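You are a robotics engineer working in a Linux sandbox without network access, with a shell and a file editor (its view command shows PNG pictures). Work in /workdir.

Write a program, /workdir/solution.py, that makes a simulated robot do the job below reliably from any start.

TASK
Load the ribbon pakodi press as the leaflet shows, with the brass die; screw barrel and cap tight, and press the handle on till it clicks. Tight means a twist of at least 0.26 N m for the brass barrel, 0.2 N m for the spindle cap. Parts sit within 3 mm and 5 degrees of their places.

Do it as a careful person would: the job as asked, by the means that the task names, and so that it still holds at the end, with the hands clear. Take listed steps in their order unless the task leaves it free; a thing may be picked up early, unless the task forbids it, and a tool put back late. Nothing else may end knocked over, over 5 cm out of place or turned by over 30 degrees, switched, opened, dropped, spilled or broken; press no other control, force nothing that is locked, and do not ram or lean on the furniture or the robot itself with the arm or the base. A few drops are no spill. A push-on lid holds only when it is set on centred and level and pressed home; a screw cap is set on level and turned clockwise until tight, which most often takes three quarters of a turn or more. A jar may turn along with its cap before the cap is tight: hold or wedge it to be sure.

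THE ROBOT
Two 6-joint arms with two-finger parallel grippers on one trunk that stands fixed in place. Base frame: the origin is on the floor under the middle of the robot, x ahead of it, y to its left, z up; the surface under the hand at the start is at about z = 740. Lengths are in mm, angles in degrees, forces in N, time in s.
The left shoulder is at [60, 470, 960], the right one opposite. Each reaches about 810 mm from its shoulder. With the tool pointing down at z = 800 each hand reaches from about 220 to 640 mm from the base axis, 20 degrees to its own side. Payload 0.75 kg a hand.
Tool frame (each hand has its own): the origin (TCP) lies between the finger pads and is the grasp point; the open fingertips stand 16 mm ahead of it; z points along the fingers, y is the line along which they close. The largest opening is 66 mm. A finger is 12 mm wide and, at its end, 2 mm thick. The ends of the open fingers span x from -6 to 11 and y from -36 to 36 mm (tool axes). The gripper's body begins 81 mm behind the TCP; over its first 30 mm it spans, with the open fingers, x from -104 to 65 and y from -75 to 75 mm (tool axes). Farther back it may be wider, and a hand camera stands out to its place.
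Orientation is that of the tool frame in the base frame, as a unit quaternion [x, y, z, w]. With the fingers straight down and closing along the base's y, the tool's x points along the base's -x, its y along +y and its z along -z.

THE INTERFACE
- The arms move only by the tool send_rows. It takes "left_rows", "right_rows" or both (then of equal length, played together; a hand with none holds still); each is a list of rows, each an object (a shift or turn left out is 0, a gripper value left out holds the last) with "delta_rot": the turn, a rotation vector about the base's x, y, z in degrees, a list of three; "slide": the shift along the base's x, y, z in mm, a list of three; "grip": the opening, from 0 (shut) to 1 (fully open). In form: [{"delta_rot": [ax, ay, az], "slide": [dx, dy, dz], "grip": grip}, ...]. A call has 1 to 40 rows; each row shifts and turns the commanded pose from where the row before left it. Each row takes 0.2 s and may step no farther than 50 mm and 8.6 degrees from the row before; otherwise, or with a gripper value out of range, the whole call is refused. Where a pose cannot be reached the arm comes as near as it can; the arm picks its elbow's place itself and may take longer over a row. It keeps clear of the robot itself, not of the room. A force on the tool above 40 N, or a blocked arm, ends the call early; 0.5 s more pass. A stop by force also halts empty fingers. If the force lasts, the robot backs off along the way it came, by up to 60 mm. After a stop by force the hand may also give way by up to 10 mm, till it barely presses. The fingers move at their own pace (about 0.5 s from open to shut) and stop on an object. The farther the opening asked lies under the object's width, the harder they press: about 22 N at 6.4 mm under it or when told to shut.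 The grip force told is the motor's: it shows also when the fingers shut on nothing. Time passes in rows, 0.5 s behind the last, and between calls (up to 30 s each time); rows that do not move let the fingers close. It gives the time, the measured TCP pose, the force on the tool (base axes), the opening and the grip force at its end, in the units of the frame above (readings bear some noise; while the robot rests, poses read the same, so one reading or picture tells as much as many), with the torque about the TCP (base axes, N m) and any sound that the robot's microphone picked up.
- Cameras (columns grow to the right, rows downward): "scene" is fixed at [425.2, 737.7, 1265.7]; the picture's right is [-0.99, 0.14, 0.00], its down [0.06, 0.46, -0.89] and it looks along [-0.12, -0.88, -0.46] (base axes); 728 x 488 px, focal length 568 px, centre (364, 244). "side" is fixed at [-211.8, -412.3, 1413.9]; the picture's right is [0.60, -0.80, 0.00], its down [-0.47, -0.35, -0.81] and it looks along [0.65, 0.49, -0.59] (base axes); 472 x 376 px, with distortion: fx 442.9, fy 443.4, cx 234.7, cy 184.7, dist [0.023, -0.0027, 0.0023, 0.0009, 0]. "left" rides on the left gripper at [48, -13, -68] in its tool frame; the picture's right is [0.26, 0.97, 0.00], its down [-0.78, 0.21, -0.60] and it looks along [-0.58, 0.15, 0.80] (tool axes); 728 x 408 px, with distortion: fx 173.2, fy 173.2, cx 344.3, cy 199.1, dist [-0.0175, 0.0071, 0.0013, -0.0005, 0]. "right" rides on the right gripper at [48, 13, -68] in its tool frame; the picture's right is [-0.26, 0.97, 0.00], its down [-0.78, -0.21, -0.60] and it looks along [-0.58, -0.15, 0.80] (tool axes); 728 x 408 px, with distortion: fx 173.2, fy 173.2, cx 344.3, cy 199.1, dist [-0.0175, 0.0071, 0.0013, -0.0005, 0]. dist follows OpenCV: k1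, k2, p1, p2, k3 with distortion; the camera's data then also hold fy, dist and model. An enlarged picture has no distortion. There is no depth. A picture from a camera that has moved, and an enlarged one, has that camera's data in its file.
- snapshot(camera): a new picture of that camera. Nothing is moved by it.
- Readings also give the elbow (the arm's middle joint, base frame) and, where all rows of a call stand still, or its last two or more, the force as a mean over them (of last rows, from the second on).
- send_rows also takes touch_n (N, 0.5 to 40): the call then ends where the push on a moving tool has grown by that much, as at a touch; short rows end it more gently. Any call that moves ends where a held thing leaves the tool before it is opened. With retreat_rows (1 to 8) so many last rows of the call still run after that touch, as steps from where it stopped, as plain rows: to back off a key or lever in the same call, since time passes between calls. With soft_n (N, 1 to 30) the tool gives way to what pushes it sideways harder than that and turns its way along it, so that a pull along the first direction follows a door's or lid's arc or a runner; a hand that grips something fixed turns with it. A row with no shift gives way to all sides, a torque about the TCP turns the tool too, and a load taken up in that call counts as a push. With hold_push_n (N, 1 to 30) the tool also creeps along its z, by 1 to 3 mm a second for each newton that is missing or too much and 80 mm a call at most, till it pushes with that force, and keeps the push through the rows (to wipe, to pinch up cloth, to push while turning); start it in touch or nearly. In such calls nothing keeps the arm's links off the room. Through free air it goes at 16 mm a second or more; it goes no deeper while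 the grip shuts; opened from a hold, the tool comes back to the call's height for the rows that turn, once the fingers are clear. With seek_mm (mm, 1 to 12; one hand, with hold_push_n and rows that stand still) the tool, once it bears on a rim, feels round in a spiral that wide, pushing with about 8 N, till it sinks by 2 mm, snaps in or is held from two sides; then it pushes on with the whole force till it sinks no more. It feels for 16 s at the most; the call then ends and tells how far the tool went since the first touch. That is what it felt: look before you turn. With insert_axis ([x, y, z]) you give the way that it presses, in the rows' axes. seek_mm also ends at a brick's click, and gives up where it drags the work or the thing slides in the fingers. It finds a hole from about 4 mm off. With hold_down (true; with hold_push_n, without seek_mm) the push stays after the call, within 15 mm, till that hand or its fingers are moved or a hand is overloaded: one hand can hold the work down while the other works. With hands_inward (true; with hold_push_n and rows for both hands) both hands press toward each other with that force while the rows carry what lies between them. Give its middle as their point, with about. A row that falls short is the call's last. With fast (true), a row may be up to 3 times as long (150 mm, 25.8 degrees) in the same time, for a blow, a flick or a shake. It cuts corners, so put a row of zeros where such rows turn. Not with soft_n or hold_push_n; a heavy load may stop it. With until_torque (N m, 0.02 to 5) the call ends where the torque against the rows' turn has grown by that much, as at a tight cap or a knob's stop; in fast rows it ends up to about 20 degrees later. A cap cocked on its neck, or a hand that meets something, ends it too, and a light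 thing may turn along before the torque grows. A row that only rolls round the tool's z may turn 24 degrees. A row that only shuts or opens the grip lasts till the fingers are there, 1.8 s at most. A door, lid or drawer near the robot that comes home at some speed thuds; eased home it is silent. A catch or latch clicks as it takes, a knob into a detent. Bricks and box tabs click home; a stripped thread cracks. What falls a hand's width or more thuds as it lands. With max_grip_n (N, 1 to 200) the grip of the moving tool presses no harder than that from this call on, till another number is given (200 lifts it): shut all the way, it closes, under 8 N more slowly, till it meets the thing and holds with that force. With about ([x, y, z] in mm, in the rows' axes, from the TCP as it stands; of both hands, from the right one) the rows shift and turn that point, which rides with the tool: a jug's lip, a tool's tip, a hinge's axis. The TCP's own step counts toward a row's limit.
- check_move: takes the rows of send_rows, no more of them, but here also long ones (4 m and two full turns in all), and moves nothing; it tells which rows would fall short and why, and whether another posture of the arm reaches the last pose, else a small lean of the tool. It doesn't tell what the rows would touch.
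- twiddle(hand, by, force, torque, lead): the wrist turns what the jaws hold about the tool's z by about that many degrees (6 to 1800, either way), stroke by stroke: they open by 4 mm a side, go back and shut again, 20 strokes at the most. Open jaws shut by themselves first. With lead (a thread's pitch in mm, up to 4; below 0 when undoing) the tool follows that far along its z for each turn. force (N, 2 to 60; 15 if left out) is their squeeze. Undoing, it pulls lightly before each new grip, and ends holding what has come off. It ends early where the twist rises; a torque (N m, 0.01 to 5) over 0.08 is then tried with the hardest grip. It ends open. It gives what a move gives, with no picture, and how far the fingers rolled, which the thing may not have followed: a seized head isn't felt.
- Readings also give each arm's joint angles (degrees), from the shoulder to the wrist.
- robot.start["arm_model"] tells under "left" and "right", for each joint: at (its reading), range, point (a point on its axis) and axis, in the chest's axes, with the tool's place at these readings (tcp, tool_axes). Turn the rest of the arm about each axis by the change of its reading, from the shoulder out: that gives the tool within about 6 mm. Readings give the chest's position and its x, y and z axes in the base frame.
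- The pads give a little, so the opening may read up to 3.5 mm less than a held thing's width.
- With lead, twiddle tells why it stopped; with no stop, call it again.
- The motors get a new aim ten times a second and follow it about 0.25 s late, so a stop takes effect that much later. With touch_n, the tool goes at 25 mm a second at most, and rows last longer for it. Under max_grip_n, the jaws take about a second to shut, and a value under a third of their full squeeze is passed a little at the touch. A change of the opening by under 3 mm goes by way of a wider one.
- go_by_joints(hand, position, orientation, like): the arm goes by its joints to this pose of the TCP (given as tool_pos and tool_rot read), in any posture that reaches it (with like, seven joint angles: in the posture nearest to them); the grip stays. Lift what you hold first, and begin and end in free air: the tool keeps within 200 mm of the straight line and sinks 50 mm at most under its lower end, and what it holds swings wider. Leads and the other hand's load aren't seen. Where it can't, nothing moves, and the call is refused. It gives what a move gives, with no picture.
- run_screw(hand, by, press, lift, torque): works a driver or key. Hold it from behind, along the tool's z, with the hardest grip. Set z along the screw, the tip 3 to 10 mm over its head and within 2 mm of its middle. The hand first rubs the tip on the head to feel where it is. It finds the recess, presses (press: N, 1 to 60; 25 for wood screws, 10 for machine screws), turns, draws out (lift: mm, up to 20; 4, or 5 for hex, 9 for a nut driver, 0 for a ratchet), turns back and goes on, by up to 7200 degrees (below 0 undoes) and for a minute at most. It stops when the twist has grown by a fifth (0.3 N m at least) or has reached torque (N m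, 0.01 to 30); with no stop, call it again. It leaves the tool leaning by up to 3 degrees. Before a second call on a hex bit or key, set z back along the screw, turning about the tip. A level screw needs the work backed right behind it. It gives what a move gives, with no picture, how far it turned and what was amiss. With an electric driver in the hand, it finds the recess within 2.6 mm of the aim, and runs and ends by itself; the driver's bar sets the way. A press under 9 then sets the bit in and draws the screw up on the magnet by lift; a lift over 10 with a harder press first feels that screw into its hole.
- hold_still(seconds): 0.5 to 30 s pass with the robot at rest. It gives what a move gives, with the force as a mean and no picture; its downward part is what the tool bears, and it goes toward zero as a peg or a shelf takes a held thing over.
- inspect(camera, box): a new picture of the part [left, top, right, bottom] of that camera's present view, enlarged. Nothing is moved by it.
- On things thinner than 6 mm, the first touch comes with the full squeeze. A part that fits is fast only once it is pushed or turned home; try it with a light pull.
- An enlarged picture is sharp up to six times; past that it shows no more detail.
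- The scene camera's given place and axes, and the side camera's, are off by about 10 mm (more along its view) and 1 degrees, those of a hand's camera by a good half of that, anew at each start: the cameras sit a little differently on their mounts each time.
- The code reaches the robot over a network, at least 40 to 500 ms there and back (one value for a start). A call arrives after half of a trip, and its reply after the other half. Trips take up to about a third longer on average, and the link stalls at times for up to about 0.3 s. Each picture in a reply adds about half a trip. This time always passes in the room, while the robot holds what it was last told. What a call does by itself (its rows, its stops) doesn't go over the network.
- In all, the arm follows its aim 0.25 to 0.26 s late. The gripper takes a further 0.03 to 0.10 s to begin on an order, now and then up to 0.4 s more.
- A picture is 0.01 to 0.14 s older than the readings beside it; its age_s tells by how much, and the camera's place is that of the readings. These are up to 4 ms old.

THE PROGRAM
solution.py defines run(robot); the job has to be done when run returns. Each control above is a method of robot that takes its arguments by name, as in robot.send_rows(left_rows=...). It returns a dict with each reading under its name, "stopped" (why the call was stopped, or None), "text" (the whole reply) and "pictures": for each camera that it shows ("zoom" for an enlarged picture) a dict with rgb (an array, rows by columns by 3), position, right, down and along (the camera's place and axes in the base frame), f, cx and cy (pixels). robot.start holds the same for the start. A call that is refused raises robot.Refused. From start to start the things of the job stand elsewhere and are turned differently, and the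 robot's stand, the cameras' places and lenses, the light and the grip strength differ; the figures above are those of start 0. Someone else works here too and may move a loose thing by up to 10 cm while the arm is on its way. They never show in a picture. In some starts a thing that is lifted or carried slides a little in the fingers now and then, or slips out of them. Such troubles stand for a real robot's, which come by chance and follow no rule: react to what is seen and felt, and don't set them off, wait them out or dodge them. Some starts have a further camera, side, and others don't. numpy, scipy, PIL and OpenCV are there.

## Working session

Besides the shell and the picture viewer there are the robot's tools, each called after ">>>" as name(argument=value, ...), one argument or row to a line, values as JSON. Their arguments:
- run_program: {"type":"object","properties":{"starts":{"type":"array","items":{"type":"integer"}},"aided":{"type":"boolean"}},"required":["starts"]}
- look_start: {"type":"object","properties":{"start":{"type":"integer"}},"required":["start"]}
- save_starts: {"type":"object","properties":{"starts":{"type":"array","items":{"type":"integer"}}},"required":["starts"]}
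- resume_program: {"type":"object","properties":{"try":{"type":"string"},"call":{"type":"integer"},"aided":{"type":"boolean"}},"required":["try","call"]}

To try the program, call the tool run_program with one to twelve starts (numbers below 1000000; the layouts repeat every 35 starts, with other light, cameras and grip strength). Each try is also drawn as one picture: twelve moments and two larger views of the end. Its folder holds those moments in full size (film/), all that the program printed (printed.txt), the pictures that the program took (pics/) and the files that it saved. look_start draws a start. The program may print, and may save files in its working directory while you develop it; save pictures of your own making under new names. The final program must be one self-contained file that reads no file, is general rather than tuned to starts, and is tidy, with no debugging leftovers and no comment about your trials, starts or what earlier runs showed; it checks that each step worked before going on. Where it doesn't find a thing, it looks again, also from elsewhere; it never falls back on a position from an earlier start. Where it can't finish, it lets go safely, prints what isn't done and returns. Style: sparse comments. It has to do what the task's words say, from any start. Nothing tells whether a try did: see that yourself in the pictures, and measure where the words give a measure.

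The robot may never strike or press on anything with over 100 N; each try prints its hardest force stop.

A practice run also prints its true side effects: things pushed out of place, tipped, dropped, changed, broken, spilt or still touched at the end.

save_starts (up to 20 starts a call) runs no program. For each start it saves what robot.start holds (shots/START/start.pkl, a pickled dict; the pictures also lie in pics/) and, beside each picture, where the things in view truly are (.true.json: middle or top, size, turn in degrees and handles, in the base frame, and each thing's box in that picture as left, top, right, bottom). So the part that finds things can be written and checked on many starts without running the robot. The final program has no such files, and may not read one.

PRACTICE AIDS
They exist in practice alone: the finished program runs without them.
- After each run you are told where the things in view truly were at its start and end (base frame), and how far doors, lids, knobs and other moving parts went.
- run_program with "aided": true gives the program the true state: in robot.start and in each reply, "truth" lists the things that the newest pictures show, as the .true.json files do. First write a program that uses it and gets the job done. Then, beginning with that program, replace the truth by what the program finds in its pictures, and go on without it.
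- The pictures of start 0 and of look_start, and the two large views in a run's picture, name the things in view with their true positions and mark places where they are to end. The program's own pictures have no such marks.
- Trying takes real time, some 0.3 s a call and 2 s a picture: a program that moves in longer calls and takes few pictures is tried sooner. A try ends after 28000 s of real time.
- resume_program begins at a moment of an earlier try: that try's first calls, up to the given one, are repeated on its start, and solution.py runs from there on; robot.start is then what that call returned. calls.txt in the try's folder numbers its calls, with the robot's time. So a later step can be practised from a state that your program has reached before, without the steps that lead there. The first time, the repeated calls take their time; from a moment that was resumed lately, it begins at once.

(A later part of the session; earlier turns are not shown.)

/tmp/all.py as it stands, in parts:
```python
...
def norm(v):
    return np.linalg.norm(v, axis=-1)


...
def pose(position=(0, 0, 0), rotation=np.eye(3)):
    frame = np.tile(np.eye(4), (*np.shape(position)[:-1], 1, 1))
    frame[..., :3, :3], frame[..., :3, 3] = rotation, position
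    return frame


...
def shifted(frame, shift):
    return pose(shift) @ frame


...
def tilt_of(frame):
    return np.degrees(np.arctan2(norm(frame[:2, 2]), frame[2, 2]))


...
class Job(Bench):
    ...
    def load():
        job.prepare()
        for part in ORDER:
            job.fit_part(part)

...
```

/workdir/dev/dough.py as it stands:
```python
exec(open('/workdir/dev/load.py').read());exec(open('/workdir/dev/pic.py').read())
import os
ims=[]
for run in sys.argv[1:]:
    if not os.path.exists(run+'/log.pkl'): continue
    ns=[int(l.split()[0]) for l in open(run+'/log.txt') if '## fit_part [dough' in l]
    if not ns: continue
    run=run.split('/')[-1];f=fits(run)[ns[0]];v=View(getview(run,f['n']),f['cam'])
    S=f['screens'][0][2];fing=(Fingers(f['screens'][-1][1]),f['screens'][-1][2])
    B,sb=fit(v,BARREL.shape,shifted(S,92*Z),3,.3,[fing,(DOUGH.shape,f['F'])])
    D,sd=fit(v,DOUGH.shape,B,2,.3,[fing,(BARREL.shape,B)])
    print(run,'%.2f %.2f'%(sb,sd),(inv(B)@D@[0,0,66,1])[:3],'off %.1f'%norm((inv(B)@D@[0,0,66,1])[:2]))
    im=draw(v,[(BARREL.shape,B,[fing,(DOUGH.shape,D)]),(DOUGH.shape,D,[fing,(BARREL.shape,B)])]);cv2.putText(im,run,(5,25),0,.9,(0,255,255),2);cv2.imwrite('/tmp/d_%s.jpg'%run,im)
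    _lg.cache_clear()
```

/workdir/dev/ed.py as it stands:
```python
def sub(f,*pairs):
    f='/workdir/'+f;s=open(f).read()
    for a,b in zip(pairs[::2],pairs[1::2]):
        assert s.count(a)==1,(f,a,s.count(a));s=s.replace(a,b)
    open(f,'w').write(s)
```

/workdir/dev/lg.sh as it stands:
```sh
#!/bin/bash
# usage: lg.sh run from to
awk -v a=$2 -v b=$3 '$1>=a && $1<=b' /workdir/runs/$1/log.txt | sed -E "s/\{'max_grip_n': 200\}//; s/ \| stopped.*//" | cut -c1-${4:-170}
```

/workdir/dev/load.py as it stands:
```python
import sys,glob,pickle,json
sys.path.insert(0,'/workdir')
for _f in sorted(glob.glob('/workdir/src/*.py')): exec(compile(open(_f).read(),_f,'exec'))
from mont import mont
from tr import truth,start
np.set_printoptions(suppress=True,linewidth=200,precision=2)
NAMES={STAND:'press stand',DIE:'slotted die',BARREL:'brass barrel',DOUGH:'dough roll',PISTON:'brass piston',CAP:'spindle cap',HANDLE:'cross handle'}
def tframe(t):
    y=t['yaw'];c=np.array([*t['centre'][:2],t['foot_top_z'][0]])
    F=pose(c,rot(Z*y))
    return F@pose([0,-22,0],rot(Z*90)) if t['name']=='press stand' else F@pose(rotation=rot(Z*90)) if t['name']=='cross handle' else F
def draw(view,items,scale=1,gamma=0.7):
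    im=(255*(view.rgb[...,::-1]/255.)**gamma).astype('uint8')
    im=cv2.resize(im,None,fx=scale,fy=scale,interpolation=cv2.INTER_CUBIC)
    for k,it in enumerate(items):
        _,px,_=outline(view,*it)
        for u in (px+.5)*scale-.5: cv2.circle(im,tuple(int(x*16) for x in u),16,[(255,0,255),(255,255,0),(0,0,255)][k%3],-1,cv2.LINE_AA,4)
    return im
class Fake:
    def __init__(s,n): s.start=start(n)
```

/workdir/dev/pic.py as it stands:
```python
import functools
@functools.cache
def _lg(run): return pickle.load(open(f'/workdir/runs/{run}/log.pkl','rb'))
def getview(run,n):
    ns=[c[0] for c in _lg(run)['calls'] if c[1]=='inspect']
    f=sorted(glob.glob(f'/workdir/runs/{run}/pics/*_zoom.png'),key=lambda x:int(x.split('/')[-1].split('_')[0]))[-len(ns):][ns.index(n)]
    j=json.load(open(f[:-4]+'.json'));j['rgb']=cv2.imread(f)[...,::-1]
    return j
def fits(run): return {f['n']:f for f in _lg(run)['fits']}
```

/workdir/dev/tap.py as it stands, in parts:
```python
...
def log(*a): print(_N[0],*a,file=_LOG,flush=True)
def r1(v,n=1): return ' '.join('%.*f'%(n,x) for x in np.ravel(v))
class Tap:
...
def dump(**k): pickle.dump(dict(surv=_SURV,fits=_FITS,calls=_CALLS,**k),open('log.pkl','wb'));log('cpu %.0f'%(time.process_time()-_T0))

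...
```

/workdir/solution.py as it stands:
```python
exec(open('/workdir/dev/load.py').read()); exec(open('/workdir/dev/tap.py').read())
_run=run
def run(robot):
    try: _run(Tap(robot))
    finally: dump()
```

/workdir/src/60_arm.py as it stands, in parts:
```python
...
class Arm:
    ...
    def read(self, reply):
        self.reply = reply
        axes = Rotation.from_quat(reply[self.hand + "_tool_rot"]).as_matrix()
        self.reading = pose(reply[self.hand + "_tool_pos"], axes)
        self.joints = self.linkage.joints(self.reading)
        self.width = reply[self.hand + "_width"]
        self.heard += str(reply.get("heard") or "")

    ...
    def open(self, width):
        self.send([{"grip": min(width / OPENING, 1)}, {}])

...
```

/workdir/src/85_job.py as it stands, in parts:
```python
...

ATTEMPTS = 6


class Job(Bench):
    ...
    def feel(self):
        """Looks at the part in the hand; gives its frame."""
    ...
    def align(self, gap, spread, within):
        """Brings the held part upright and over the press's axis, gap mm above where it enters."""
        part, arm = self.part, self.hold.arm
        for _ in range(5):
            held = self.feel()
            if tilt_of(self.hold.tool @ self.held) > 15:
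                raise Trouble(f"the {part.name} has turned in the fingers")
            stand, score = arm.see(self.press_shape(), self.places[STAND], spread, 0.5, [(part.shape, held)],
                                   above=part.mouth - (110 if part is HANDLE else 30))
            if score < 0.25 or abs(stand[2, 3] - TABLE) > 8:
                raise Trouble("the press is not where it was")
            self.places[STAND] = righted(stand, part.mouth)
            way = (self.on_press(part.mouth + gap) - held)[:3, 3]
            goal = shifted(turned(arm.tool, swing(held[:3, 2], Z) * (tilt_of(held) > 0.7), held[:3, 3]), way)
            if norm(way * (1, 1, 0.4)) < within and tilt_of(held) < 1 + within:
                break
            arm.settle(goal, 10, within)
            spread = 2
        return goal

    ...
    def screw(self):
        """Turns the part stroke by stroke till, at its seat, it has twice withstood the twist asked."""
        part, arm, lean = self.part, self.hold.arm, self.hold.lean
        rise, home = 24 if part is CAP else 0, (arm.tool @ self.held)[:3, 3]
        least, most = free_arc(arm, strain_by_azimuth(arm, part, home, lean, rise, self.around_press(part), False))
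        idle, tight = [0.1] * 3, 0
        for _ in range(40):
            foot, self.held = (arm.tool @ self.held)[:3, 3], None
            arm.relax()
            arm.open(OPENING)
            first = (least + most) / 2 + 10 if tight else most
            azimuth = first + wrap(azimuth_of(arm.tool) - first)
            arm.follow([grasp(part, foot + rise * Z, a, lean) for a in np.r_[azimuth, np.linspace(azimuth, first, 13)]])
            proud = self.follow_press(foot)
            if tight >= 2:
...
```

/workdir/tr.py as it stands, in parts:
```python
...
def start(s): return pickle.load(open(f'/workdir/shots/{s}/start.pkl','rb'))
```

>>> run_program(
  starts=[232,238,234,226,230,212,214,228],
)

```text
start 232: the program ran to its end; ended at 1240 s after 1047 calls; force stops 0; side effects: none; picture: runs/032_start232/film.png
truly, at the start (base frame, mm): press stand middle [547.0, 141.0, 791.0], turned -175.0 degrees; slotted die middle [441.0, 412.0, 768.0], turned -90.0 degrees; dough roll middle [590.0, 284.0, 773.0], turned -72.0 degrees; brass piston middle [516.0, -177.0, 753.0], turned -94.0 degrees; brass barrel middle [420.0, -11.0, 785.0], turned -19.0 degrees; spindle cap middle [605.0, -175.0, 792.0], turned 123.0 degrees; cross handle middle [434.0, -83.0, 753.0], turned 177.0 degrees; sev die middle [442.0, 326.0, 768.0], turned -90.0 degrees; die rest middle [441.0, 369.0, 753.0], turned -90.0 degrees
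truly, at the end (base frame, mm): press stand middle [547.0, 140.0, 791.0], turned -176.0 degrees; slotted die middle [546.0, 162.0, 830.0], turned 3.0 degrees; dough roll middle [546.0, 162.0, 865.0], turned -82.0 degrees; brass piston middle [545.0, 162.0, 911.0], turned -91.0 degrees; brass barrel middle [546.0, 162.0, 877.0], turned 67.0 degrees; spindle cap middle [546.0, 162.0, 962.0], turned 96.0 degrees; cross handle middle [546.0, 162.0, 1013.0], turned -176.0 degrees; sev die middle [442.0, 326.0, 768.0], turned -90.0 degrees; die rest middle [441.0, 369.0, 753.0], turned -90.0 degrees; steel saucer middle [570.0, 410.0, 746.0], turned -90.0 degrees
Fitting the piston: the piston is not where it was.
The press is loaded.

start 238: the program ran to its end; ended at 927 s after 789 calls; force stops 0; side effects: none; picture: runs/032_start238/film.png
truly, at the start (base frame, mm): press stand middle [479.0, 111.0, 791.0], turned -170.0 degrees; slotted die middle [334.0, 403.0, 768.0], turned -86.0 degrees; dough roll middle [547.0, 461.0, 773.0], turned 62.0 degrees; brass piston middle [330.0, 91.0, 753.0], turned 83.0 degrees; brass barrel middle [303.0, 199.0, 785.0], turned -162.0 degrees; spindle cap middle [434.0, -48.0, 792.0], turned 76.0 degrees; cross handle middle [589.0, -130.0, 753.0], turned -62.0 degrees; sev die middle [340.0, 317.0, 768.0], turned -86.0 degrees; die rest middle [337.0, 360.0, 753.0], turned -86.0 degrees; steel saucer middle [559.0, 392.0, 746.0], turned -110.0 degrees
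truly, at the end (base frame, mm): press stand middle [480.0, 111.0, 791.0], turned -170.0 degrees; slotted die middle [476.0, 133.0, 830.0], turned 10.0 degrees; dough roll middle [476.0, 132.0, 865.0], turned 36.0 degrees; brass piston middle [475.0, 133.0, 911.0], turned 91.0 degrees; brass barrel middle [476.0, 133.0, 877.0], turned -161.0 degrees; spindle cap middle [476.0, 133.0, 962.0], turned 104.0 degrees; cross handle middle [476.0, 133.0, 1013.0], turned 9.0 degrees; sev die middle [340.0, 317.0, 768.0], turned -86.0 degrees; die rest middle [337.0, 360.0, 753.0], turned -86.0 degrees; steel saucer middle [559.0, 392.0, 746.0], turned -110.0 degrees
The press is loaded.

start 234: the program ran to its end; ended at 811 s after 704 calls; force stops 0; side effects: none; picture: runs/032_start234/film.png
truly, at the start (base frame, mm): press stand middle [277.0, 124.0, 791.0], turned -1.0 degrees; slotted die middle [285.0, 429.0, 768.0], turned -105.0 degrees; dough roll middle [475.0, 452.0, 773.0], turned 104.0 degrees; brass piston middle [443.0, -131.0, 753.0], turned -37.0 degrees; brass barrel middle [445.0, 221.0, 785.0], turned -23.0 degrees; spindle cap middle [442.0, 53.0, 792.0], turned -162.0 degrees; cross handle middle [267.0, -200.0, 753.0], turned 69.0 degrees; sev die middle [263.0, 346.0, 768.0], turned -105.0 degrees; die rest middle [274.0, 388.0, 753.0], turned -105.0 degrees; steel saucer middle [420.0, 410.0, 746.0], turned -90.0 degrees; leaflet middle [675.0, 124.0, 873.0], turned -103.0 degrees
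truly, at the end (base frame, mm): press stand middle [278.0, 123.0, 791.0], turned -1.0 degrees; slotted die middle [277.0, 102.0, 830.0], turned -122.0 degrees; dough roll middle [279.0, 103.0, 865.0], turned -79.0 degrees; brass piston middle [277.0, 102.0, 911.0], turned 7.0 degrees; brass barrel middle [277.0, 101.0, 877.0], turned -63.0 degrees; spindle cap middle [277.0, 101.0, 962.0], turned 161.0 degrees; cross handle middle [277.0, 101.0, 1013.0], turned -121.0 degrees; steel saucer middle [420.0, 410.0, 746.0], turned -90.0 degrees; sev die middle [263.0, 346.0, 768.0], turned -105.0 degrees; die rest middle [274.0, 388.0, 753.0], turned -105.0 degrees
The press is loaded.

start 226: the program ran to its end; ended at 1023 s after 841 calls; force stops 0; side effects: none; picture: runs/032_start226/film.png
truly, at the start (base frame, mm): press stand middle [334.0, -140.0, 791.0], turned -122.0 degrees; slotted die middle [277.0, 234.0, 768.0], turned -92.0 degrees; dough roll middle [327.0, 325.0, 773.0], turned 30.0 degrees; brass piston middle [499.0, -414.0, 753.0], turned 16.0 degrees; brass barrel middle [365.0, 92.0, 785.0], turned -70.0 degrees; spindle cap middle [351.0, -317.0, 792.0], turned 99.0 degrees; cross handle middle [245.0, -368.0, 753.0], turned 21.0 degrees; sev die middle [273.0, 148.0, 768.0], turned -92.0 degrees; die rest middle [275.0, 191.0, 753.0], turned -92.0 degrees; steel saucer middle [420.0, 210.0, 746.0], turned -90.0 degrees; leaflet middle [678.0, -91.0, 873.0], turned -92.0 degrees
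truly, at the end (base frame, mm): press stand middle [328.0, -137.0, 791.0], turned -136.0 degrees; slotted die middle [313.0, -121.0, 830.0], turned -75.0 degrees; dough roll middle [315.0, -122.0, 865.0], turned -56.0 degrees; brass piston middle [312.0, -121.0, 911.0], turned -66.0 degrees; brass barrel middle [313.0, -121.0, 877.0], turned -173.0 degrees; spindle cap middle [313.0, -121.0, 962.0], turned -48.0 degrees; cross handle middle [313.0, -121.0, 1013.0], turned -76.0 degrees; steel saucer middle [420.0, 210.0, 746.0], turned -90.0 degrees; empty tin middle [560.0, 610.0, 763.0], turned -90.0 degrees; die rest middle [275.0, 191.0, 753.0], turned -92.0 degrees; sev die middle [273.0, 148.0, 768.0], turned -92.0 degrees
The press is loaded.

start 230: the program ran to its end; ended at 1061 s after 804 calls; force stops 0; side effects: none; picture: runs/032_start230/film.png
truly, at the start (base frame, mm): press stand middle [360.0, 8.0, 791.0], turned 53.0 degrees; slotted die middle [355.0, 297.0, 768.0], turned -89.0 degrees; dough roll middle [424.0, 383.0, 773.0], turned -115.0 degrees; brass piston middle [544.0, 138.0, 753.0], turned 93.0 degrees; brass barrel middle [582.0, -20.0, 785.0], turned 165.0 degrees; spindle cap middle [403.0, -166.0, 792.0], turned 95.0 degrees; cross handle middle [578.0, -304.0, 753.0], turned 46.0 degrees; sev die middle [356.0, 211.0, 768.0], turned -89.0 degrees; die rest middle [356.0, 254.0, 753.0], turned -89.0 degrees; steel saucer middle [520.0, 310.0, 746.0], turned -90.0 degrees
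truly, at the end (base frame, mm): press stand middle [360.0, 9.0, 791.0], turned 52.0 degrees; slotted die middle [377.0, -5.0, 830.0], turned -10.0 degrees; dough roll middle [377.0, -4.0, 865.0], turned -128.0 degrees; brass piston middle [377.0, -4.0, 911.0], turned 66.0 degrees; brass barrel middle [377.0, -5.0, 877.0], turned 89.0 degrees; spindle cap middle [377.0, -5.0, 962.0], turned 81.0 degrees; cross handle middle [377.0, -5.0, 1013.0], turned -8.0 degrees; die rest middle [356.0, 254.0, 753.0], turned -89.0 degrees; steel saucer middle [520.0, 310.0, 746.0], turned -90.0 degrees; sev die middle [356.0, 211.0, 768.0], turned -89.0 degrees
Fitting the barrel: the right arm was stopped: stopped in row 7 (right hand): the held thing left the tool; the commanded pose is now the measured one.
The press is loaded.

start 212: the program ran to its end; ended at 915 s after 757 calls; force stops 0; side effects: none; picture: runs/032_start212/film.png
truly, at the start (base frame, mm): press stand middle [514.0, -57.0, 791.0], turned 9.0 degrees; slotted die middle [329.0, 250.0, 768.0], turned -84.0 degrees; dough roll middle [498.0, 106.0, 773.0], turned 175.0 degrees; brass piston middle [590.0, -195.0, 753.0], turned -13.0 degrees; brass barrel middle [308.0, 46.0, 785.0], turned 56.0 degrees; spindle cap middle [342.0, -121.0, 792.0], turned -131.0 degrees; cross handle middle [414.0, -319.0, 753.0], turned 7.0 degrees; sev die middle [338.0, 164.0, 768.0], turned -84.0 degrees; die rest middle [333.0, 207.0, 753.0], turned -84.0 degrees; steel saucer middle [520.0, 260.0, 746.0], turned -90.0 degrees
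truly, at the end (base frame, mm): press stand middle [521.0, -66.0, 791.0], turned 1.0 degrees; slotted die middle [522.0, -88.0, 830.0], turned 4.0 degrees; dough roll middle [522.0, -88.0, 865.0], turned 107.0 degrees; brass piston middle [522.0, -88.0, 911.0], turned -91.0 degrees; brass barrel middle [522.0, -88.0, 877.0], turned -97.0 degrees; spindle cap middle [522.0, -88.0, 962.0], turned -169.0 degrees; cross handle middle [522.0, -88.0, 1013.0], turned 2.0 degrees; steel saucer middle [520.0, 260.0, 746.0], turned -90.0 degrees; die rest middle [334.0, 207.0, 753.0], turned -84.0 degrees; sev die middle [338.0, 164.0, 768.0], turned -84.0 degrees
The press is loaded.

start 214: the program ran to its end; ended at 864 s after 688 calls; force stops 0; side effects: none; picture: runs/032_start214/film.png
truly, at the start (base frame, mm): press stand middle [447.0, -121.0, 791.0], turned -98.0 degrees; slotted die middle [397.0, 138.0, 768.0], turned -93.0 degrees; dough roll middle [362.0, 232.0, 773.0], turned 152.0 degrees; brass piston middle [438.0, -470.0, 753.0], turned 69.0 degrees; brass barrel middle [487.0, 42.0, 785.0], turned -166.0 degrees; spindle cap middle [549.0, -420.0, 792.0], turned -125.0 degrees; cross handle middle [406.0, -299.0, 753.0], turned -152.0 degrees; sev die middle [393.0, 52.0, 768.0], turned -93.0 degrees; die rest middle [395.0, 95.0, 753.0], turned -93.0 degrees; steel saucer middle [520.0, 210.0, 746.0], turned -90.0 degrees; leaflet middle [779.0, -192.0, 873.0], turned -93.0 degrees
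truly, at the end (base frame, mm): press stand middle [448.0, -121.0, 791.0], turned -98.0 degrees; slotted die middle [426.0, -117.0, 830.0], turned -158.0 degrees; dough roll middle [426.0, -118.0, 865.0], turned -165.0 degrees; brass piston middle [425.0, -118.0, 911.0], turned 98.0 degrees; brass barrel middle [426.0, -118.0, 877.0], turned -101.0 degrees; spindle cap middle [426.0, -118.0, 962.0], turned -94.0 degrees; cross handle middle [426.0, -118.0, 1013.0], turned -157.0 degrees; steel saucer middle [520.0, 210.0, 746.0], turned -90.0 degrees
The press is loaded.

start 228: the program ran to its end; ended at 1024 s after 747 calls; force stops 0; side effects: none; picture: runs/032_start228/film.png
truly, at the start (base frame, mm): press stand middle [514.0, -74.0, 791.0], turned -88.0 degrees; slotted die middle [376.0, 257.0, 768.0], turned -93.0 degrees; dough roll middle [463.0, 106.0, 773.0], turned -103.0 degrees; brass piston middle [622.0, -268.0, 753.0], turned 55.0 degrees; brass barrel middle [572.0, 103.0, 785.0], turned 165.0 degrees; spindle cap middle [346.0, -66.0, 792.0], turned 177.0 degrees; cross handle middle [402.0, -250.0, 753.0], turned -92.0 degrees; sev die middle [372.0, 171.0, 768.0], turned -93.0 degrees; die rest middle [374.0, 214.0, 753.0], turned -93.0 degrees; steel saucer middle [520.0, 260.0, 746.0], turned -90.0 degrees; leaflet middle [755.0, 36.0, 873.0], turned -93.0 degrees
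truly, at the end (base frame, mm): press stand middle [511.0, -76.0, 791.0], turned -91.0 degrees; slotted die middle [489.0, -76.0, 830.0], turned -88.0 degrees; dough roll middle [489.0, -76.0, 865.0], turned -160.0 degrees; brass piston middle [488.0, -76.0, 911.0], turned 73.0 degrees; brass barrel middle [489.0, -76.0, 877.0], turned 166.0 degrees; spindle cap middle [489.0, -76.0, 962.0], turned 171.0 degrees; cross handle middle [489.0, -76.0, 1013.0], turned -90.0 degrees; die rest middle [374.0, 214.0, 753.0], turned -93.0 degrees; steel saucer middle [520.0, 260.0, 746.0], turned -90.0 degrees; sev die middle [372.0, 171.0, 768.0], turned -93.0 degrees
The press is loaded.
```

```bash
cd /workdir; cat > dev/tight.py <<'E'
import sys,re,numpy as np
for run in sys.argv[1:]:
    st=[];pr=[];out=[]
    for l in open(run+'/log.txt'):
        if '## stroke' in l: st.append([float(x) for x in l.split('-> [')[1].split(']')[0].split()])
        if '## follow_press' in l: a=l.split('-> ')[1].split();pr.append((float(a[0]),float(a[2])))
        if '## screw' in l:
            idle=np.median(sum(st[:-2],[]));y=np.unwrap([p[1] for p in pr],period=360)
            out.append('n%2d idle %.2f last %s proud %.1f yaw before %+.0f end %+.0f'%(len(st),idle,' '.join('%.2f'%max(s) for s in st[-3:]),pr[-1][0],y[-3]-y[0],y[-1]-y[-3]));st=[];pr=[]
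    print(run[-3:],' | '.join(out))
E
python3 dev/tight.py runs/032* runs/029*; python3 dev/dough.py runs/032*;  for s in 234 226; do n=$(grep "## fit_part \[dough" runs/032_start$s/log.txt | cut -d' ' -f1); dev/lg.sh 032_start$s $((n-8)) $n 130; done
```

```text
212 n17 idle 0.09 last 0.12 0.70 0.79 proud -0.2 yaw before +0 end +0 | n17 idle 0.09 last 0.31 0.76 0.56 proud 0.3 yaw before +0 end -7
214 n14 idle 0.15 last 0.20 0.53 0.70 proud -0.2 yaw before +0 end -1 | n14 idle 0.11 last 0.16 0.43 0.72 proud -0.2 yaw before +0 end +1
226 n14 idle 0.07 last 0.22 0.83 0.65 proud -0.3 yaw before -3 end -11 | n14 idle 0.12 last 0.37 0.61 0.65 proud -0.2 yaw before +0 end +0
228 n16 idle 0.11 last 0.15 0.52 0.62 proud -0.7 yaw before +0 end -3 | n16 idle 0.11 last 0.13 0.42 0.71 proud 0.1 yaw before +0 end +0
230 n18 idle 0.12 last 0.14 0.61 0.65 proud -0.8 yaw before +0 end +0 | n15 idle 0.08 last 0.16 0.64 0.70 proud 0.1 yaw before +0 end +0
232 n16 idle 0.12 last 0.36 0.57 0.61 proud -0.3 yaw before -1 end +0 | n16 idle 0.12 last 0.16 0.44 0.72 proud -0.1 yaw before +0 end +0
234 n14 idle 0.13 last 0.15 0.71 0.78 proud -1.1 yaw before +1 end +0 | n13 idle 0.11 last 0.19 0.47 0.70 proud 0.2 yaw before +1 end +0
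238 n14 idle 0.13 last 0.18 0.50 0.64 proud -0.2 yaw before +0 end +0 | n14 idle 0.15 last 0.19 0.54 0.79 proud 0.2 yaw before +0 end +1
201 n17 idle 0.12 last 0.16 0.63 0.70 proud -1.1 yaw before +0 end -2 | n14 idle 0.09 last 0.15 0.42 0.51 proud -0.4 yaw before +0 end +0
202 n15 idle 0.09 last 0.15 0.53 0.56 proud 0.0 yaw before -1 end -1 | n18 idle 0.08 last 0.10 0.41 0.51 proud 0.3 yaw before -1 end +2
205 n14 idle 0.08 last 0.14 0.49 0.57 proud -1.3 yaw before +0 end +0 | n13 idle 0.09 last 0.17 0.68 0.78 proud -0.1 yaw before +0 end -1
209 n14 idle 0.10 last 0.17 0.64 0.71 proud -0.8 yaw before +0 end -1 | n18 idle 0.08 last 0.13 0.55 0.69 proud 0.4 yaw before -1 end +1
218 n15 idle 0.06 last 0.11 0.45 0.55 proud -0.3 yaw before +0 end +0 | n17 idle 0.06 last 0.09 0.40 0.57 proud 0.3 yaw before +0 end -1
219 n16 idle 0.10 last 0.14 0.54 0.64 proud -0.3 yaw before -5 end +0 | n23 idle 0.08 last 0.11 0.41 0.86 proud 0.5 yaw before +1 end +0
224 n39 idle 0.09 last 0.41 0.55 0.60 proud -0.6 yaw before -1 end -4 | n22 idle 0.08 last 0.34 0.49 0.59 proud 0.5 yaw before +0 end -1
032_start212 0.52 0.50 [ 0.1  -0.2  65.48] off 0.2
032_start214 0.49 0.55 [ 0.22 -0.14 65.58] off 0.3
032_start226 0.54 0.58 [-0.57 -2.42 65.8 ] off 2.5
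032_start228 0.50 0.55 [ 0.57 -0.24 65.86] off 0.6
032_start230 0.49 0.48 [-0.42  0.47 65.93] off 0.6
032_start232 0.53 0.58 [ 0.29 -0.82 65.24] off 0.9
032_start234 0.52 0.60 [ 1.22 -1.3  65.95] off 1.8
032_start238 0.50 0.58 [-0.15 -0.61 65.44] off 0.6
358 l t395 n2 p 278.0 107.4 944.2 az -118.1 err -0.3 0.9 0.4 / -0.0 -0.0 -0.1 F 5 -5 -2 M -0.02 -0.02 0.10 w 32.8 3.6 
359 l t396 n2 p 278.5 107.2 943.3 az -118.1 err 0.1 0.7 -0.5 / -0.0 -0.0 -0.1 F -4 5 -1 M -0.01 -0.05 0.04 w 32.8 3.6 
360 l t396 n2 p 278.6 106.9 943.6 az -118.1 err 0.2 0.4 -0.2 / -0.0 -0.0 -0.1 F -4 3 -2 M -0.02 -0.08 0.06 w 32.8 3.9 
361 fit dough roll 0.72 at 277.2 102.1 879.0 d 0.0 -0.1 -0.0 tilt -0.5 -0.5 yaw 179.3
362 fit Lathed 0.46 at 275.7 101.7 739.1 d -1.2 -0.1 -0.1 tilt -0.1 0.4 yaw 88.5
362 ## insert [] -> None 
363 l t398 n2 p 278.6 106.6 943.7 az -118.2 err -0.0 -0.3 0.1 / -0.1 -0.1 -0.1 F -4 4 0 M 0.01 -0.09 -0.01 w 46.8 0.0 
364 l t399 n4 p 276.9 106.3 973.4 az -118.0 err -1.1 -0.6 -0.3 / 0.2 0.3 0.2 F 1 -2 -3 M 0.02 -0.12 0.10 w 46.8 0.0 
365 l t401 n4 p 278.1 102.0 982.2 az -119.8 err 1.2 0.0 1.1 / -0.3 -0.1 0.2 F -4 3 -2 M -0.10 -0.05 0.10 w 46.8 0.1 
366 fit dough roll 0.64 at 278.8 104.3 831.5 d 1.9 2.3 0.4 tilt 1.0 -0.8 yaw 173.2
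366 ## fit_part [dough roll] -> None 
366 ## direct_way [piston] -> <right lean 40 side 0 cam -0.6 az -10 w 14 cost 0.09> 
415 fit Lathed 0.48 at 313.2 -122.2 738.7 d -0.3 -0.1 0.3 tilt -0.1 -0.0 yaw 73.8
416 l t497 n2 p 311.8 -121.2 947.0 az -45.8 err -0.2 -0.3 1.3 / -0.2 -0.0 0.1 F -3 9 -2 M -0.09 -0.08 -0.05 w 32.1 3.5 
417 l t498 n2 p 312.3 -121.6 946.3 az -46.0 err 0.3 -0.6 0.6 / -0.2 -0.2 -0.0 F 1 -1 2 M 0.11 0.12 0.06 w 32.1 3.8 
418 l t499 n2 p 313.5 -119.1 945.0 az -45.9 err 1.5 1.9 -0.7 / 0.1 -0.0 0.0 F 2 -8 -3 M 0.05 -0.02 0.01 w 32.1 3.8 
419 l t500 n2 p 313.5 -120.6 946.2 az -45.8 err 1.6 0.3 0.5 / 0.0 0.1 0.1 F -3 9 -2 M -0.07 -0.10 -0.05 w 32.1 4.1 
419 ## insert [] -> None 
420 l t502 n2 p 313.2 -120.6 946.1 az -45.7 err -0.3 -0.0 -0.1 / -0.0 0.2 0.2 F 0 -2 1 M -0.02 -0.05 -0.01 w 46.2 0.0 
421 l t503 n3 p 311.4 -123.7 977.8 az -45.9 err -1.8 -3.0 1.7 / 0.0 -0.3 -0.2 F 1 0 -4 M -0.09 -0.09 -0.05 w 46.2 0.1 
422 l t505 n5 p 313.6 -121.4 980.3 az -55.3 err 0.6 0.5 -0.4 / 0.0 -0.2 -0.3 F -3 10 -2 M -0.13 -0.09 -0.01 w 46.2 0.1 
423 fit dough roll 0.58 at 316.1 -123.4 829.9 d 3.0 -1.5 -0.7 tilt -0.3 -0.3 yaw -94.8
423 ## fit_part [dough roll] -> None 
423 ## direct_way [piston] -> <right lean 40 side 0 cam -0.6 az 70 w 14 cost 0.07> 
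```

```bash
cd /workdir; python3 - <<'E'
exec(open('/workdir/dev/ed.py').read())
sub('src/85_job.py','for _ in range(40):','for _ in range(STROKES):','ATTEMPTS = 6\n','ATTEMPTS = 6\nSTROKES = 70\n',
'''        for _ in range(5):
            held = self.feel()
''','''        for enough in within * np.linspace(1, 2, 8):
            held = self.feel()
''','if norm(way * (1, 1, 0.4)) < within and tilt_of(held) < 1 + within:','if norm(way * (1, 1, 0.3)) < enough and tilt_of(held) < 1 + within:')
E
cat > dev/sol_moved.py <<'E'
# fault injection: the belief about the stand is thrown off before each insertion, as if it had been moved
exec(open('/workdir/dev/load.py').read()); exec(open('/workdir/dev/tap.py').read())
_done=set();_ins=Job.insert
def _insert(s):
    if s.part not in _done:
        d=rot(_rng.uniform(0,360)*Z)@X*_rng.uniform(15,100);a=_rng.uniform(-30,30);log('## TEST MOVE',r1(d),r1(a))
        s.places[STAND]=shifted(s.places[STAND]@pose(rotation=rot(a*Z)),d)
    _done.add(s.part);_ins(s)
Job.insert=_insert
_run=run
def run(robot):
    global _rng
    _rng=np.random.default_rng(int(abs(robot.start['left_tool_pos'][0]*10+robot.start['left_wrist_force'][0]*1000)))
    try: _run(Tap(robot))
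    finally: dump()
E
cp dev/sol_moved.py solution.py
```

```text
(no output)
```

>>> run_program(
  starts=[141,145,151],
  aided=true,
)

```text
start 141: the program ran to its end; ended at 1770 s after 1403 calls; force stops 0; side effects: none; picture: runs/033_start141/film.png
truly, at the start (base frame, mm): press stand middle [299.0, -30.0, 791.0], turned -6.0 degrees; slotted die middle [269.0, 275.0, 768.0], turned -96.0 degrees; dough roll middle [336.0, 380.0, 773.0], turned 0.0 degrees; brass piston middle [300.0, -254.0, 753.0], turned -122.0 degrees; brass barrel middle [477.0, 65.0, 785.0], turned -121.0 degrees; spindle cap middle [482.0, -145.0, 792.0], turned 38.0 degrees; cross handle middle [443.0, -272.0, 753.0], turned -134.0 degrees; sev die middle [260.0, 189.0, 768.0], turned -96.0 degrees; die rest middle [265.0, 232.0, 753.0], turned -96.0 degrees; steel saucer middle [420.0, 310.0, 746.0], turned -90.0 degrees; leaflet middle [680.0, 11.0, 873.0], turned -99.0 degrees
truly, at the end (base frame, mm): press stand middle [303.0, -27.0, 791.0], turned -9.0 degrees; slotted die middle [300.0, -49.0, 830.0], turned -8.0 degrees; dough roll middle [299.0, -49.0, 865.0], turned -86.0 degrees; brass piston middle [299.0, -49.0, 911.0], turned -177.0 degrees; brass barrel middle [299.0, -49.0, 877.0], turned 111.0 degrees; spindle cap middle [299.0, -49.0, 962.0], turned 66.0 degrees; cross handle middle [299.0, -49.0, 1013.0], turned 170.0 degrees; steel saucer middle [420.0, 310.0, 746.0], turned -90.0 degrees; die rest middle [265.0, 232.0, 753.0], turned -96.0 degrees; sev die middle [260.0, 189.0, 768.0], turned -96.0 degrees
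Fitting the brass die: the press is not where it was.
Fitting the barrel: the press is not where it was.
Fitting the dough roll: the press is not where it was.
Fitting the dough roll: the dough roll is not where it was.
Fitting the piston: the press is not where it was.
Fitting the spindle cap: the press is not where it was.
Fitting the handle: the press is not where it was.
The press is loaded.

start 145: the program ran to its end; ended at 1655 s after 1120 calls; force stops 3, the hardest at 40 N; side effects: none; picture: runs/033_start145/film.png
truly, at the start (base frame, mm): press stand middle [535.0, -21.0, 791.0], turned -103.0 degrees; slotted die middle [358.0, 276.0, 768.0], turned -85.0 degrees; dough roll middle [475.0, 145.0, 773.0], turned -52.0 degrees; brass piston middle [365.0, -144.0, 753.0], turned -45.0 degrees; brass barrel middle [336.0, -14.0, 785.0], turned 172.0 degrees; spindle cap middle [467.0, -292.0, 792.0], turned -33.0 degrees; cross handle middle [377.0, -297.0, 753.0], turned 84.0 degrees; sev die middle [367.0, 190.0, 768.0], turned -85.0 degrees; die rest middle [362.0, 233.0, 753.0], turned -85.0 degrees
truly, at the end (base frame, mm): press stand middle [530.0, -21.0, 791.0], turned -106.0 degrees; slotted die middle [510.0, -14.0, 830.0], turned 17.0 degrees; dough roll middle [509.0, -14.0, 865.0], turned -27.0 degrees; brass piston middle [510.0, -14.0, 911.0], turned -82.0 degrees; brass barrel middle [509.0, -15.0, 877.0], turned -144.0 degrees; spindle cap middle [509.0, -15.0, 962.0], turned -161.0 degrees; cross handle middle [509.0, -15.0, 1013.0], turned 36.0 degrees; steel saucer middle [520.0, 310.0, 746.0], turned -90.0 degrees; die rest middle [362.0, 233.0, 753.0], turned -85.0 degrees; sev die middle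 [367.0, 190.0, 768.0], turned -85.0 degrees
Fitting the barrel: the right arm was stopped: stopped in row 2 (right hand): the force on the tool passed its limit at 40 N (the readings are from after the stop); the commanded pose is now the measured one.
Fitting the barrel: the right arm was stopped: stopped in row 8 (right hand): the force on the tool passed its limit at 40 N (the readings are from after the stop); the commanded pose is now the measured one.
Fitting the barrel: the right arm was stopped: stopped in row 6 (right hand): the force on the tool passed its limit at 40 N (the readings are from after the stop); the commanded pose is now the measured one.
Fitting the barrel: the barrel is not where it was.
Fitting the dough roll: the press is not where it was.
Fitting the piston: the press is not where it was.
Fitting the spindle cap: the press is not where it was.
The press is loaded.

start 151: the program ran to its end; ended at 1544 s after 1504 calls; force stops 0; side effects: none; picture: runs/033_start151/film.png
truly, at the start (base frame, mm): press stand middle [428.0, -103.0, 791.0], turned -153.0 degrees; slotted die middle [339.0, 213.0, 768.0], turned -70.0 degrees; dough roll middle [622.0, 279.0, 773.0], turned 94.0 degrees; brass piston middle [344.0, -451.0, 753.0], turned -92.0 degrees; brass barrel middle [568.0, 82.0, 785.0], turned 32.0 degrees; spindle cap middle [309.0, -330.0, 792.0], turned 2.0 degrees; cross handle middle [474.0, -334.0, 753.0], turned 158.0 degrees; sev die middle [368.0, 132.0, 768.0], turned -70.0 degrees; die rest middle [353.0, 172.0, 753.0], turned -70.0 degrees; steel saucer middle [520.0, 210.0, 746.0], turned -90.0 degrees; leaflet middle [746.0, -220.0, 873.0], turned -74.0 degrees
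truly, at the end (base frame, mm): press stand middle [420.0, -99.0, 791.0], turned -163.0 degrees; slotted die middle [413.0, -79.0, 830.0], turned 24.0 degrees; dough roll middle [414.0, -78.0, 865.0], turned -6.0 degrees; brass piston middle [413.0, -78.0, 911.0], turned 106.0 degrees; brass barrel middle [414.0, -78.0, 877.0], turned 89.0 degrees; spindle cap middle [414.0, -78.0, 962.0], turned -6.0 degrees; cross handle middle [414.0, -78.0, 1013.0], turned -136.0 degrees; steel saucer middle [520.0, 210.0, 746.0], turned -90.0 degrees; die rest middle [353.0, 172.0, 753.0], turned -70.0 degrees; sev die middle [368.0, 132.0, 768.0], turned -70.0 degrees
Fitting the brass die: the press is not where it was.
Fitting the brass die: the brass die is not where it was.
Fitting the barrel: the press is not where it was.
Fitting the dough roll: the press is not where it was.
Fitting the piston: the press is not where it was.
Fitting the spindle cap: the press is not where it was.
The press is loaded.
```

```bash
cd /workdir; grep "##" runs/033_start145/log.txt | grep -v "stroke\|follow_press" | cut -c1-150 | sed -n 5,40p; n=$(grep -m1 "TROUBLE" runs/033_start145/log.txt | cut -d' ' -f1); dev/lg.sh 033_start145 $((n-22)) $((n+14)) 150
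```

```text
108 ## survey [[brass die barrel dough roll piston spindle cap handle]] -> [barrel dough roll handle spindle cap brass die piston] {'stand': '513 -21 
108 ## direct_way [brass die] -> <left lean 40 side 0 cam -0.6 az -125 w 49 cost -0.05> 
108 ## direct_way [handle] -> <right lean 40 side 0 cam -0.6 az 85 w 24 cost 0.07> 
108 ## direct_way [brass die] -> <left lean 40 side 0 cam -0.6 az -70 w 49 cost 0.16> 
108 ## direct_way [handle] -> <right lean 40 side 0 cam -0.6 az 80 w 24 cost 0.12> 
108 ## direct_way [brass die] -> <left lean 40 side 0 cam -0.6 az -109 w 49 cost -0.07> 
108 ## direct_way [handle] -> <right lean 40 side 0 cam -0.6 az 85 w 24 cost 0.51> 
108 ## direct_way [brass die] -> <left lean 40 side 0 cam -0.6 az -125 w 49 cost -0.05> 
120 ## pick [<left lean 40 side 0 cam -0.6 az -125 w 49 cost -0.05>] -> None 
120 ## TEST MOVE -0.2 -15.6 0.0 3.7
133 ## insert [] -> None 
137 ## fit_part [brass die] -> None 
137 ## direct_way [barrel] -> <right lean 35 side 0 cam -0.6 az 110 w 56 cost 0.08> 
150 ## pick [<right lean 35 side 0 cam -0.6 az 110 w 56 cost 0.08>] -> None 
150 ## TEST MOVE 47.5 28.3 0.0 -15.6
155 ## TROUBLE in insert the right arm was stopped: stopped in row 2 (right hand): the force on the tool passed its limit at 40 N (the readings are fr
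156 ## TROUBLE in set_down the right arm was stopped: stopped in row 8 (right hand): the force on the tool passed its limit at 40 N (the readings are 
157 ## TROUBLE in set_down the right arm was stopped: stopped in row 6 (right hand): the force on the tool passed its limit at 40 N (the readings are 
171 ## TRUE brass barrel [361.0, 2.0, 785.0] [740.0, 830.0]
172 ## set_down [(360.0 0.0 810.2 t145 y110) (0.0 0.0 1.0)] -> None 
172 ## put_away [] -> None 
207 ## survey [[stand] 2.00] -> [stand] {'stand': '511 -13 740', 'arrel': '360 0 740', ' roll': '475 147 740', 'andle': '370 -301 740', 'e cap': '459 
236 ## survey [[barrel dough roll piston spindle cap handle]] -> [piston barrel handle dough roll spindle cap] {'stand': '511 -13 740', 'arrel': '358 
236 ## recover [] -> None 
236 ## direct_way [barrel] -> <left lean 40 side 0 cam -0.6 az -10 w 56 cost 0.07> 
238 ## TRUE brass barrel [337.0, 18.0, 785.0] [740.0, 830.0]
239 ## TRUE brass barrel [308.0, 37.0, 785.0] [740.0, 830.0]
243 ## TROUBLE in pick the barrel is not where it was
280 ## survey [[stand] 2.00] -> [stand] {'stand': '512 -14 740', 'arrel': '358 4 740', ' roll': '472 147 740', 'andle': '370 -301 740', 'e cap': '460 
307 ## survey [[barrel dough roll piston spindle cap handle]] -> [dough roll barrel handle spindle cap piston] {'stand': '512 -14 740', 'arrel': '307 
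307 ## recover [] -> None 
307 ## direct_way [barrel] -> <left lean 40 side 0 cam -0.6 az -115 w 56 cost 0.07> 
319 ## pick [<left lean 40 side 0 cam -0.6 az -115 w 56 cost 0.07>] -> None 
334 ## insert [] -> None 
512 ## screw [] -> None 
512 ## fit_part [barrel] -> None 
133 fit Lathed 0.52 at 513.6 -20.4 741.7 d 0.7 0.7 1.3 tilt 0.5 -0.4 yaw 111.3
133 ## insert [] -> None 
134 l t193 n2 p 504.4 -22.6 860.5 az -19.6 err -3.5 -3.0 -1.3 / 0.1 -0.2 -0.7 F -2 2 1 M 0.05 -0.08 -0.02 w 58.0 0.0 
135 l t194 n3 p 503.5 -23.2 890.1 az -19.6 err -0.9 -0.6 -0.4 / 0.1 0.0 -0.1 F 1 -1 -3 M -0.09 -0.11 -0.08 w 58.2 0.0 
136 l t197 n7 p 513.8 -20.1 904.4 az -35.0 err 1.0 1.3 0.7 / -0.4 -0.2 -0.0 F -7 9 -0 M -0.08 -0.12 -0.06 w 58.2 0.0 
137 fit brass die 0.66 at 514.7 -18.0 828.7 d 1.9 3.3 -1.0 tilt 0.8 -0.4 yaw 110.8
137 ## fit_part [brass die] -> None 
137 ## direct_way [barrel] -> <right lean 35 side 0 cam -0.6 az 110 w 56 cost 0.08> 
138 l t203 n22 p 389.3 428.7 1080.0 az 0.0 err -0.7 -1.2 -0.0 / -0.3 0.1 0.0 F 6 -1 1 M 0.04 -0.17 0.01 w 58.2 0.0 
139 l t204 n2 p 389.3 428.8 1070.6 az -0.1 err -0.7 -1.1 0.4 / -0.2 0.0 -0.1 F 2 -0 3 M -0.04 0.20 0.03 w 58.2 0.1 
140 r t205 n2 p 387.9 -429.3 1071.9 az -0.1 err -1.5 0.9 1.3 / 0.3 -0.4 -0.1 F 2 -0 -1 M 0.01 0.02 0.02 w 66.0 0.1 
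141 r t211 n25 p 335.8 -13.4 884.7 az -249.6 err -0.8 0.7 -0.3 / 0.2 0.2 0.4 F 1 1 2 M -0.13 0.08 0.11 w 66.0 0.1 
142 r t212 n2 p 339.0 -15.0 870.1 az -249.9 err 2.4 -0.9 0.2 / -0.3 -0.1 0.1 F 1 1 2 M -0.08 0.07 0.08 w 66.0 0.0 
143 fit barrel 0.59 at 336.2 -16.4 738.7 d 0.5 -4.7 -1.3 tilt -0.6 0.1 yaw 0.2
144 r t214 n3 p 336.9 -17.7 842.3 az -250.1 err -0.4 0.4 -0.4 / -0.0 -0.1 -0.1 F 2 1 3 M -0.06 0.08 0.12 w 66.0 0.0 
145 fit barrel 0.56 at 336.3 -16.0 738.7 d -0.0 -0.3 0.0 tilt -0.4 0.2 yaw 0.1
146 r t217 n4 p 336.7 -18.6 819.0 az -250.0 err -0.7 -0.6 0.3 / 0.2 -0.1 0.1 F 1 1 2 M -0.06 0.07 0.14 w 66.0 0.0 
147 fit barrel 0.52 at 336.4 -16.0 738.9 d -0.2 -0.5 0.2 tilt -0.4 0.2 yaw 0.1
148 r t219 n2 p 337.3 -18.5 818.8 az -250.4 err 0.6 0.0 -0.2 / 0.4 0.3 -0.3 F -0 0 4 M 0.06 0.10 -0.04 w 54.9 33.2 
149 r t221 n7 p 335.6 -20.9 862.3 az -249.9 err -1.1 -2.3 -6.6 / -0.7 0.7 0.2 F 0 0 -7 M 0.10 -0.09 -0.11 w 54.9 32.9 
150 fit barrel 0.57 at 333.7 -19.8 782.8 d -0.4 -0.2 0.4 tilt -0.8 0.7 yaw 0.6
150 ## pick [<right lean 35 side 0 cam -0.6 az 110 w 56 cost 0.08>] -> None 
150 ## TEST MOVE 47.5 28.3 0.0 -15.6
151 r t226 n18 p 559.8 6.3 960.0 az 45.2 err 1.4 1.5 -0.2 / -0.7 0.2 0.0 F -5 -6 -2 M -0.10 0.13 -0.02 w 54.9 33.3 
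152 r t228 n2 p 559.0 4.9 920.5 az 44.8 err 0.2 -0.4 -24.7 / -1.7 1.3 -0.4 F 26 26 -3 M -0.21 0.13 0.01 w 54.9 33.3 
153 r t229 n2 p 558.3 4.2 920.4 az 44.7 err -0.6 -1.1 -24.8 / -1.8 1.6 -0.5 F 8 9 -7 M 0.09 -0.13 -0.01 w 54.9 32.8 
154 r t230 n2 p 559.2 6.7 920.7 az 44.9 err 0.3 1.4 -24.5 / -1.3 0.9 -0.3 F 20 19 -5 M -0.11 0.09 -0.03 w 54.9 32.0 
155 TEXT stopped in row 2 (right hand): the force on the tool passed its limit at 40 N (the readings are from after the stop); the commanded pose is n
155 r t232 n2 p 559.9 4.8 919.8 az 44.7 err 1.1 -0.5 -25.4 / -0.7 0.9 -0.5 F -10 -11 -4 M 0.10 -0.05 0.02 w 54.8 32.8 
155 ## TROUBLE in insert the right arm was stopped: stopped in row 2 (right hand): the force on the tool passed its limit at 40 N (the readings are fr
156 TEXT stopped in row 8 (right hand): the force on the tool passed its limit at 40 N (the readings are from after the stop); the commanded pose is n
156 r t234 n17 p 499.7 11.9 938.6 az 67.4 err 139.7 11.9 54.1 / -8.2 1.6 -42.5 F -9 -10 -5 M 0.12 -0.06 -0.05 w 54.4 31.7 
156 ## TROUBLE in set_down the right arm was stopped: stopped in row 8 (right hand): the force on the tool passed its limit at 40 N (the readings are 
157 TEXT stopped in row 6 (right hand): the force on the tool passed its limit at 40 N (the readings are from after the stop); the commanded pose is n
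157 r t236 n14 p 477.6 15.2 930.0 az 76.8 err 117.6 15.2 45.5 / -11.9 2.7 -32.8 F -9 -11 -6 M 0.18 -0.03 -0.02 w 54.1 31.4 
157 ## TROUBLE in set_down the right arm was stopped: stopped in row 6 (right hand): the force on the tool passed its limit at 40 N (the readings are 
158 r t240 n14 p 363.5 -0.7 913.0 az -249.9 err 3.5 -0.7 28.4 / 1.6 -0.3 0.1 F 1 -0 -1 M -0.03 0.10 0.07 w 54.1 31.3 
159 r t241 n3 p 360.1 0.5 873.6 az -250.0 err 0.1 0.6 4.0 / 0.9 -0.1 0.0 F 0 0 -0 M -0.12 0.04 0.12 w 54.1 31.3 
160 fit barrel 0.56 at 365.6 1.0 797.8 d 6.3 -3.0 3.7 tilt 0.2 -4.6 yaw 0.0
161 r t243 n3 p 361.4 -0.4 868.8 az -250.0 err -0.5 -0.1 2.9 / 0.5 -0.0 -0.2 F -5 -5 -2 M 0.01 -0.18 -0.05 w 54.1 31.0 
162 fit barrel 0.56 at 360.8 0.5 793.0 d -0.0 -0.0 0.1 tilt 0.5 0.0 yaw -0.1
163 r t245 n2 p 362.8 -0.1 856.0 az -249.8 err 0.9 0.2 0.1 / 0.3 -0.2 0.1 F 0 1 -0 M -0.10 0.06 0.12 w 54.1 31.4 
164 r t246 n2 p 362.0 -1.0 853.2 az -249.9 err 0.1 -0.7 -0.7 / 0.2 -0.1 -0.0 F 1 1 -1 M -0.08 0.07 0.14 w 54.1 31.1 
165 r t248 n4 p 360.5 -2.0 842.9 az -250.0 err -1.4 -1.6 -1.0 / -0.3 0.2 -0.1 F -2 -3 -1 M -0.07 0.06 0.10 w 54.1 31.1 
166 r t250 n4 p 362.0 -0.9 834.4 az -250.0 err 0.1 -0.6 0.5 / -0.2 -0.0 -0.1 F 1 1 -0 M -0.07 0.03 0.16 w 54.1 31.2 
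167 r t252 n4 p 361.7 -0.6 825.3 az -250.1 err -0.2 -0.2 0.4 / -0.2 -0.1 -0.2 F 2 1 -0 M -0.11 0.04 0.12 w 54.1 30.9 
168 r t253 n3 p 361.2 -0.8 818.7 az -250.0 err -0.7 -0.4 0.8 / -0.0 0.0 -0.1 F 1 1 0 M -0.09 0.05 0.12 w 54.1 31.5 
169 r t254 n3 p 361.2 -0.2 815.7 az -250.4 err -0.7 0.1 3.8 / 0.1 0.1 -0.4 F -1 -2 4 M -0.16 0.22 0.17 w 54.1 31.3 
```

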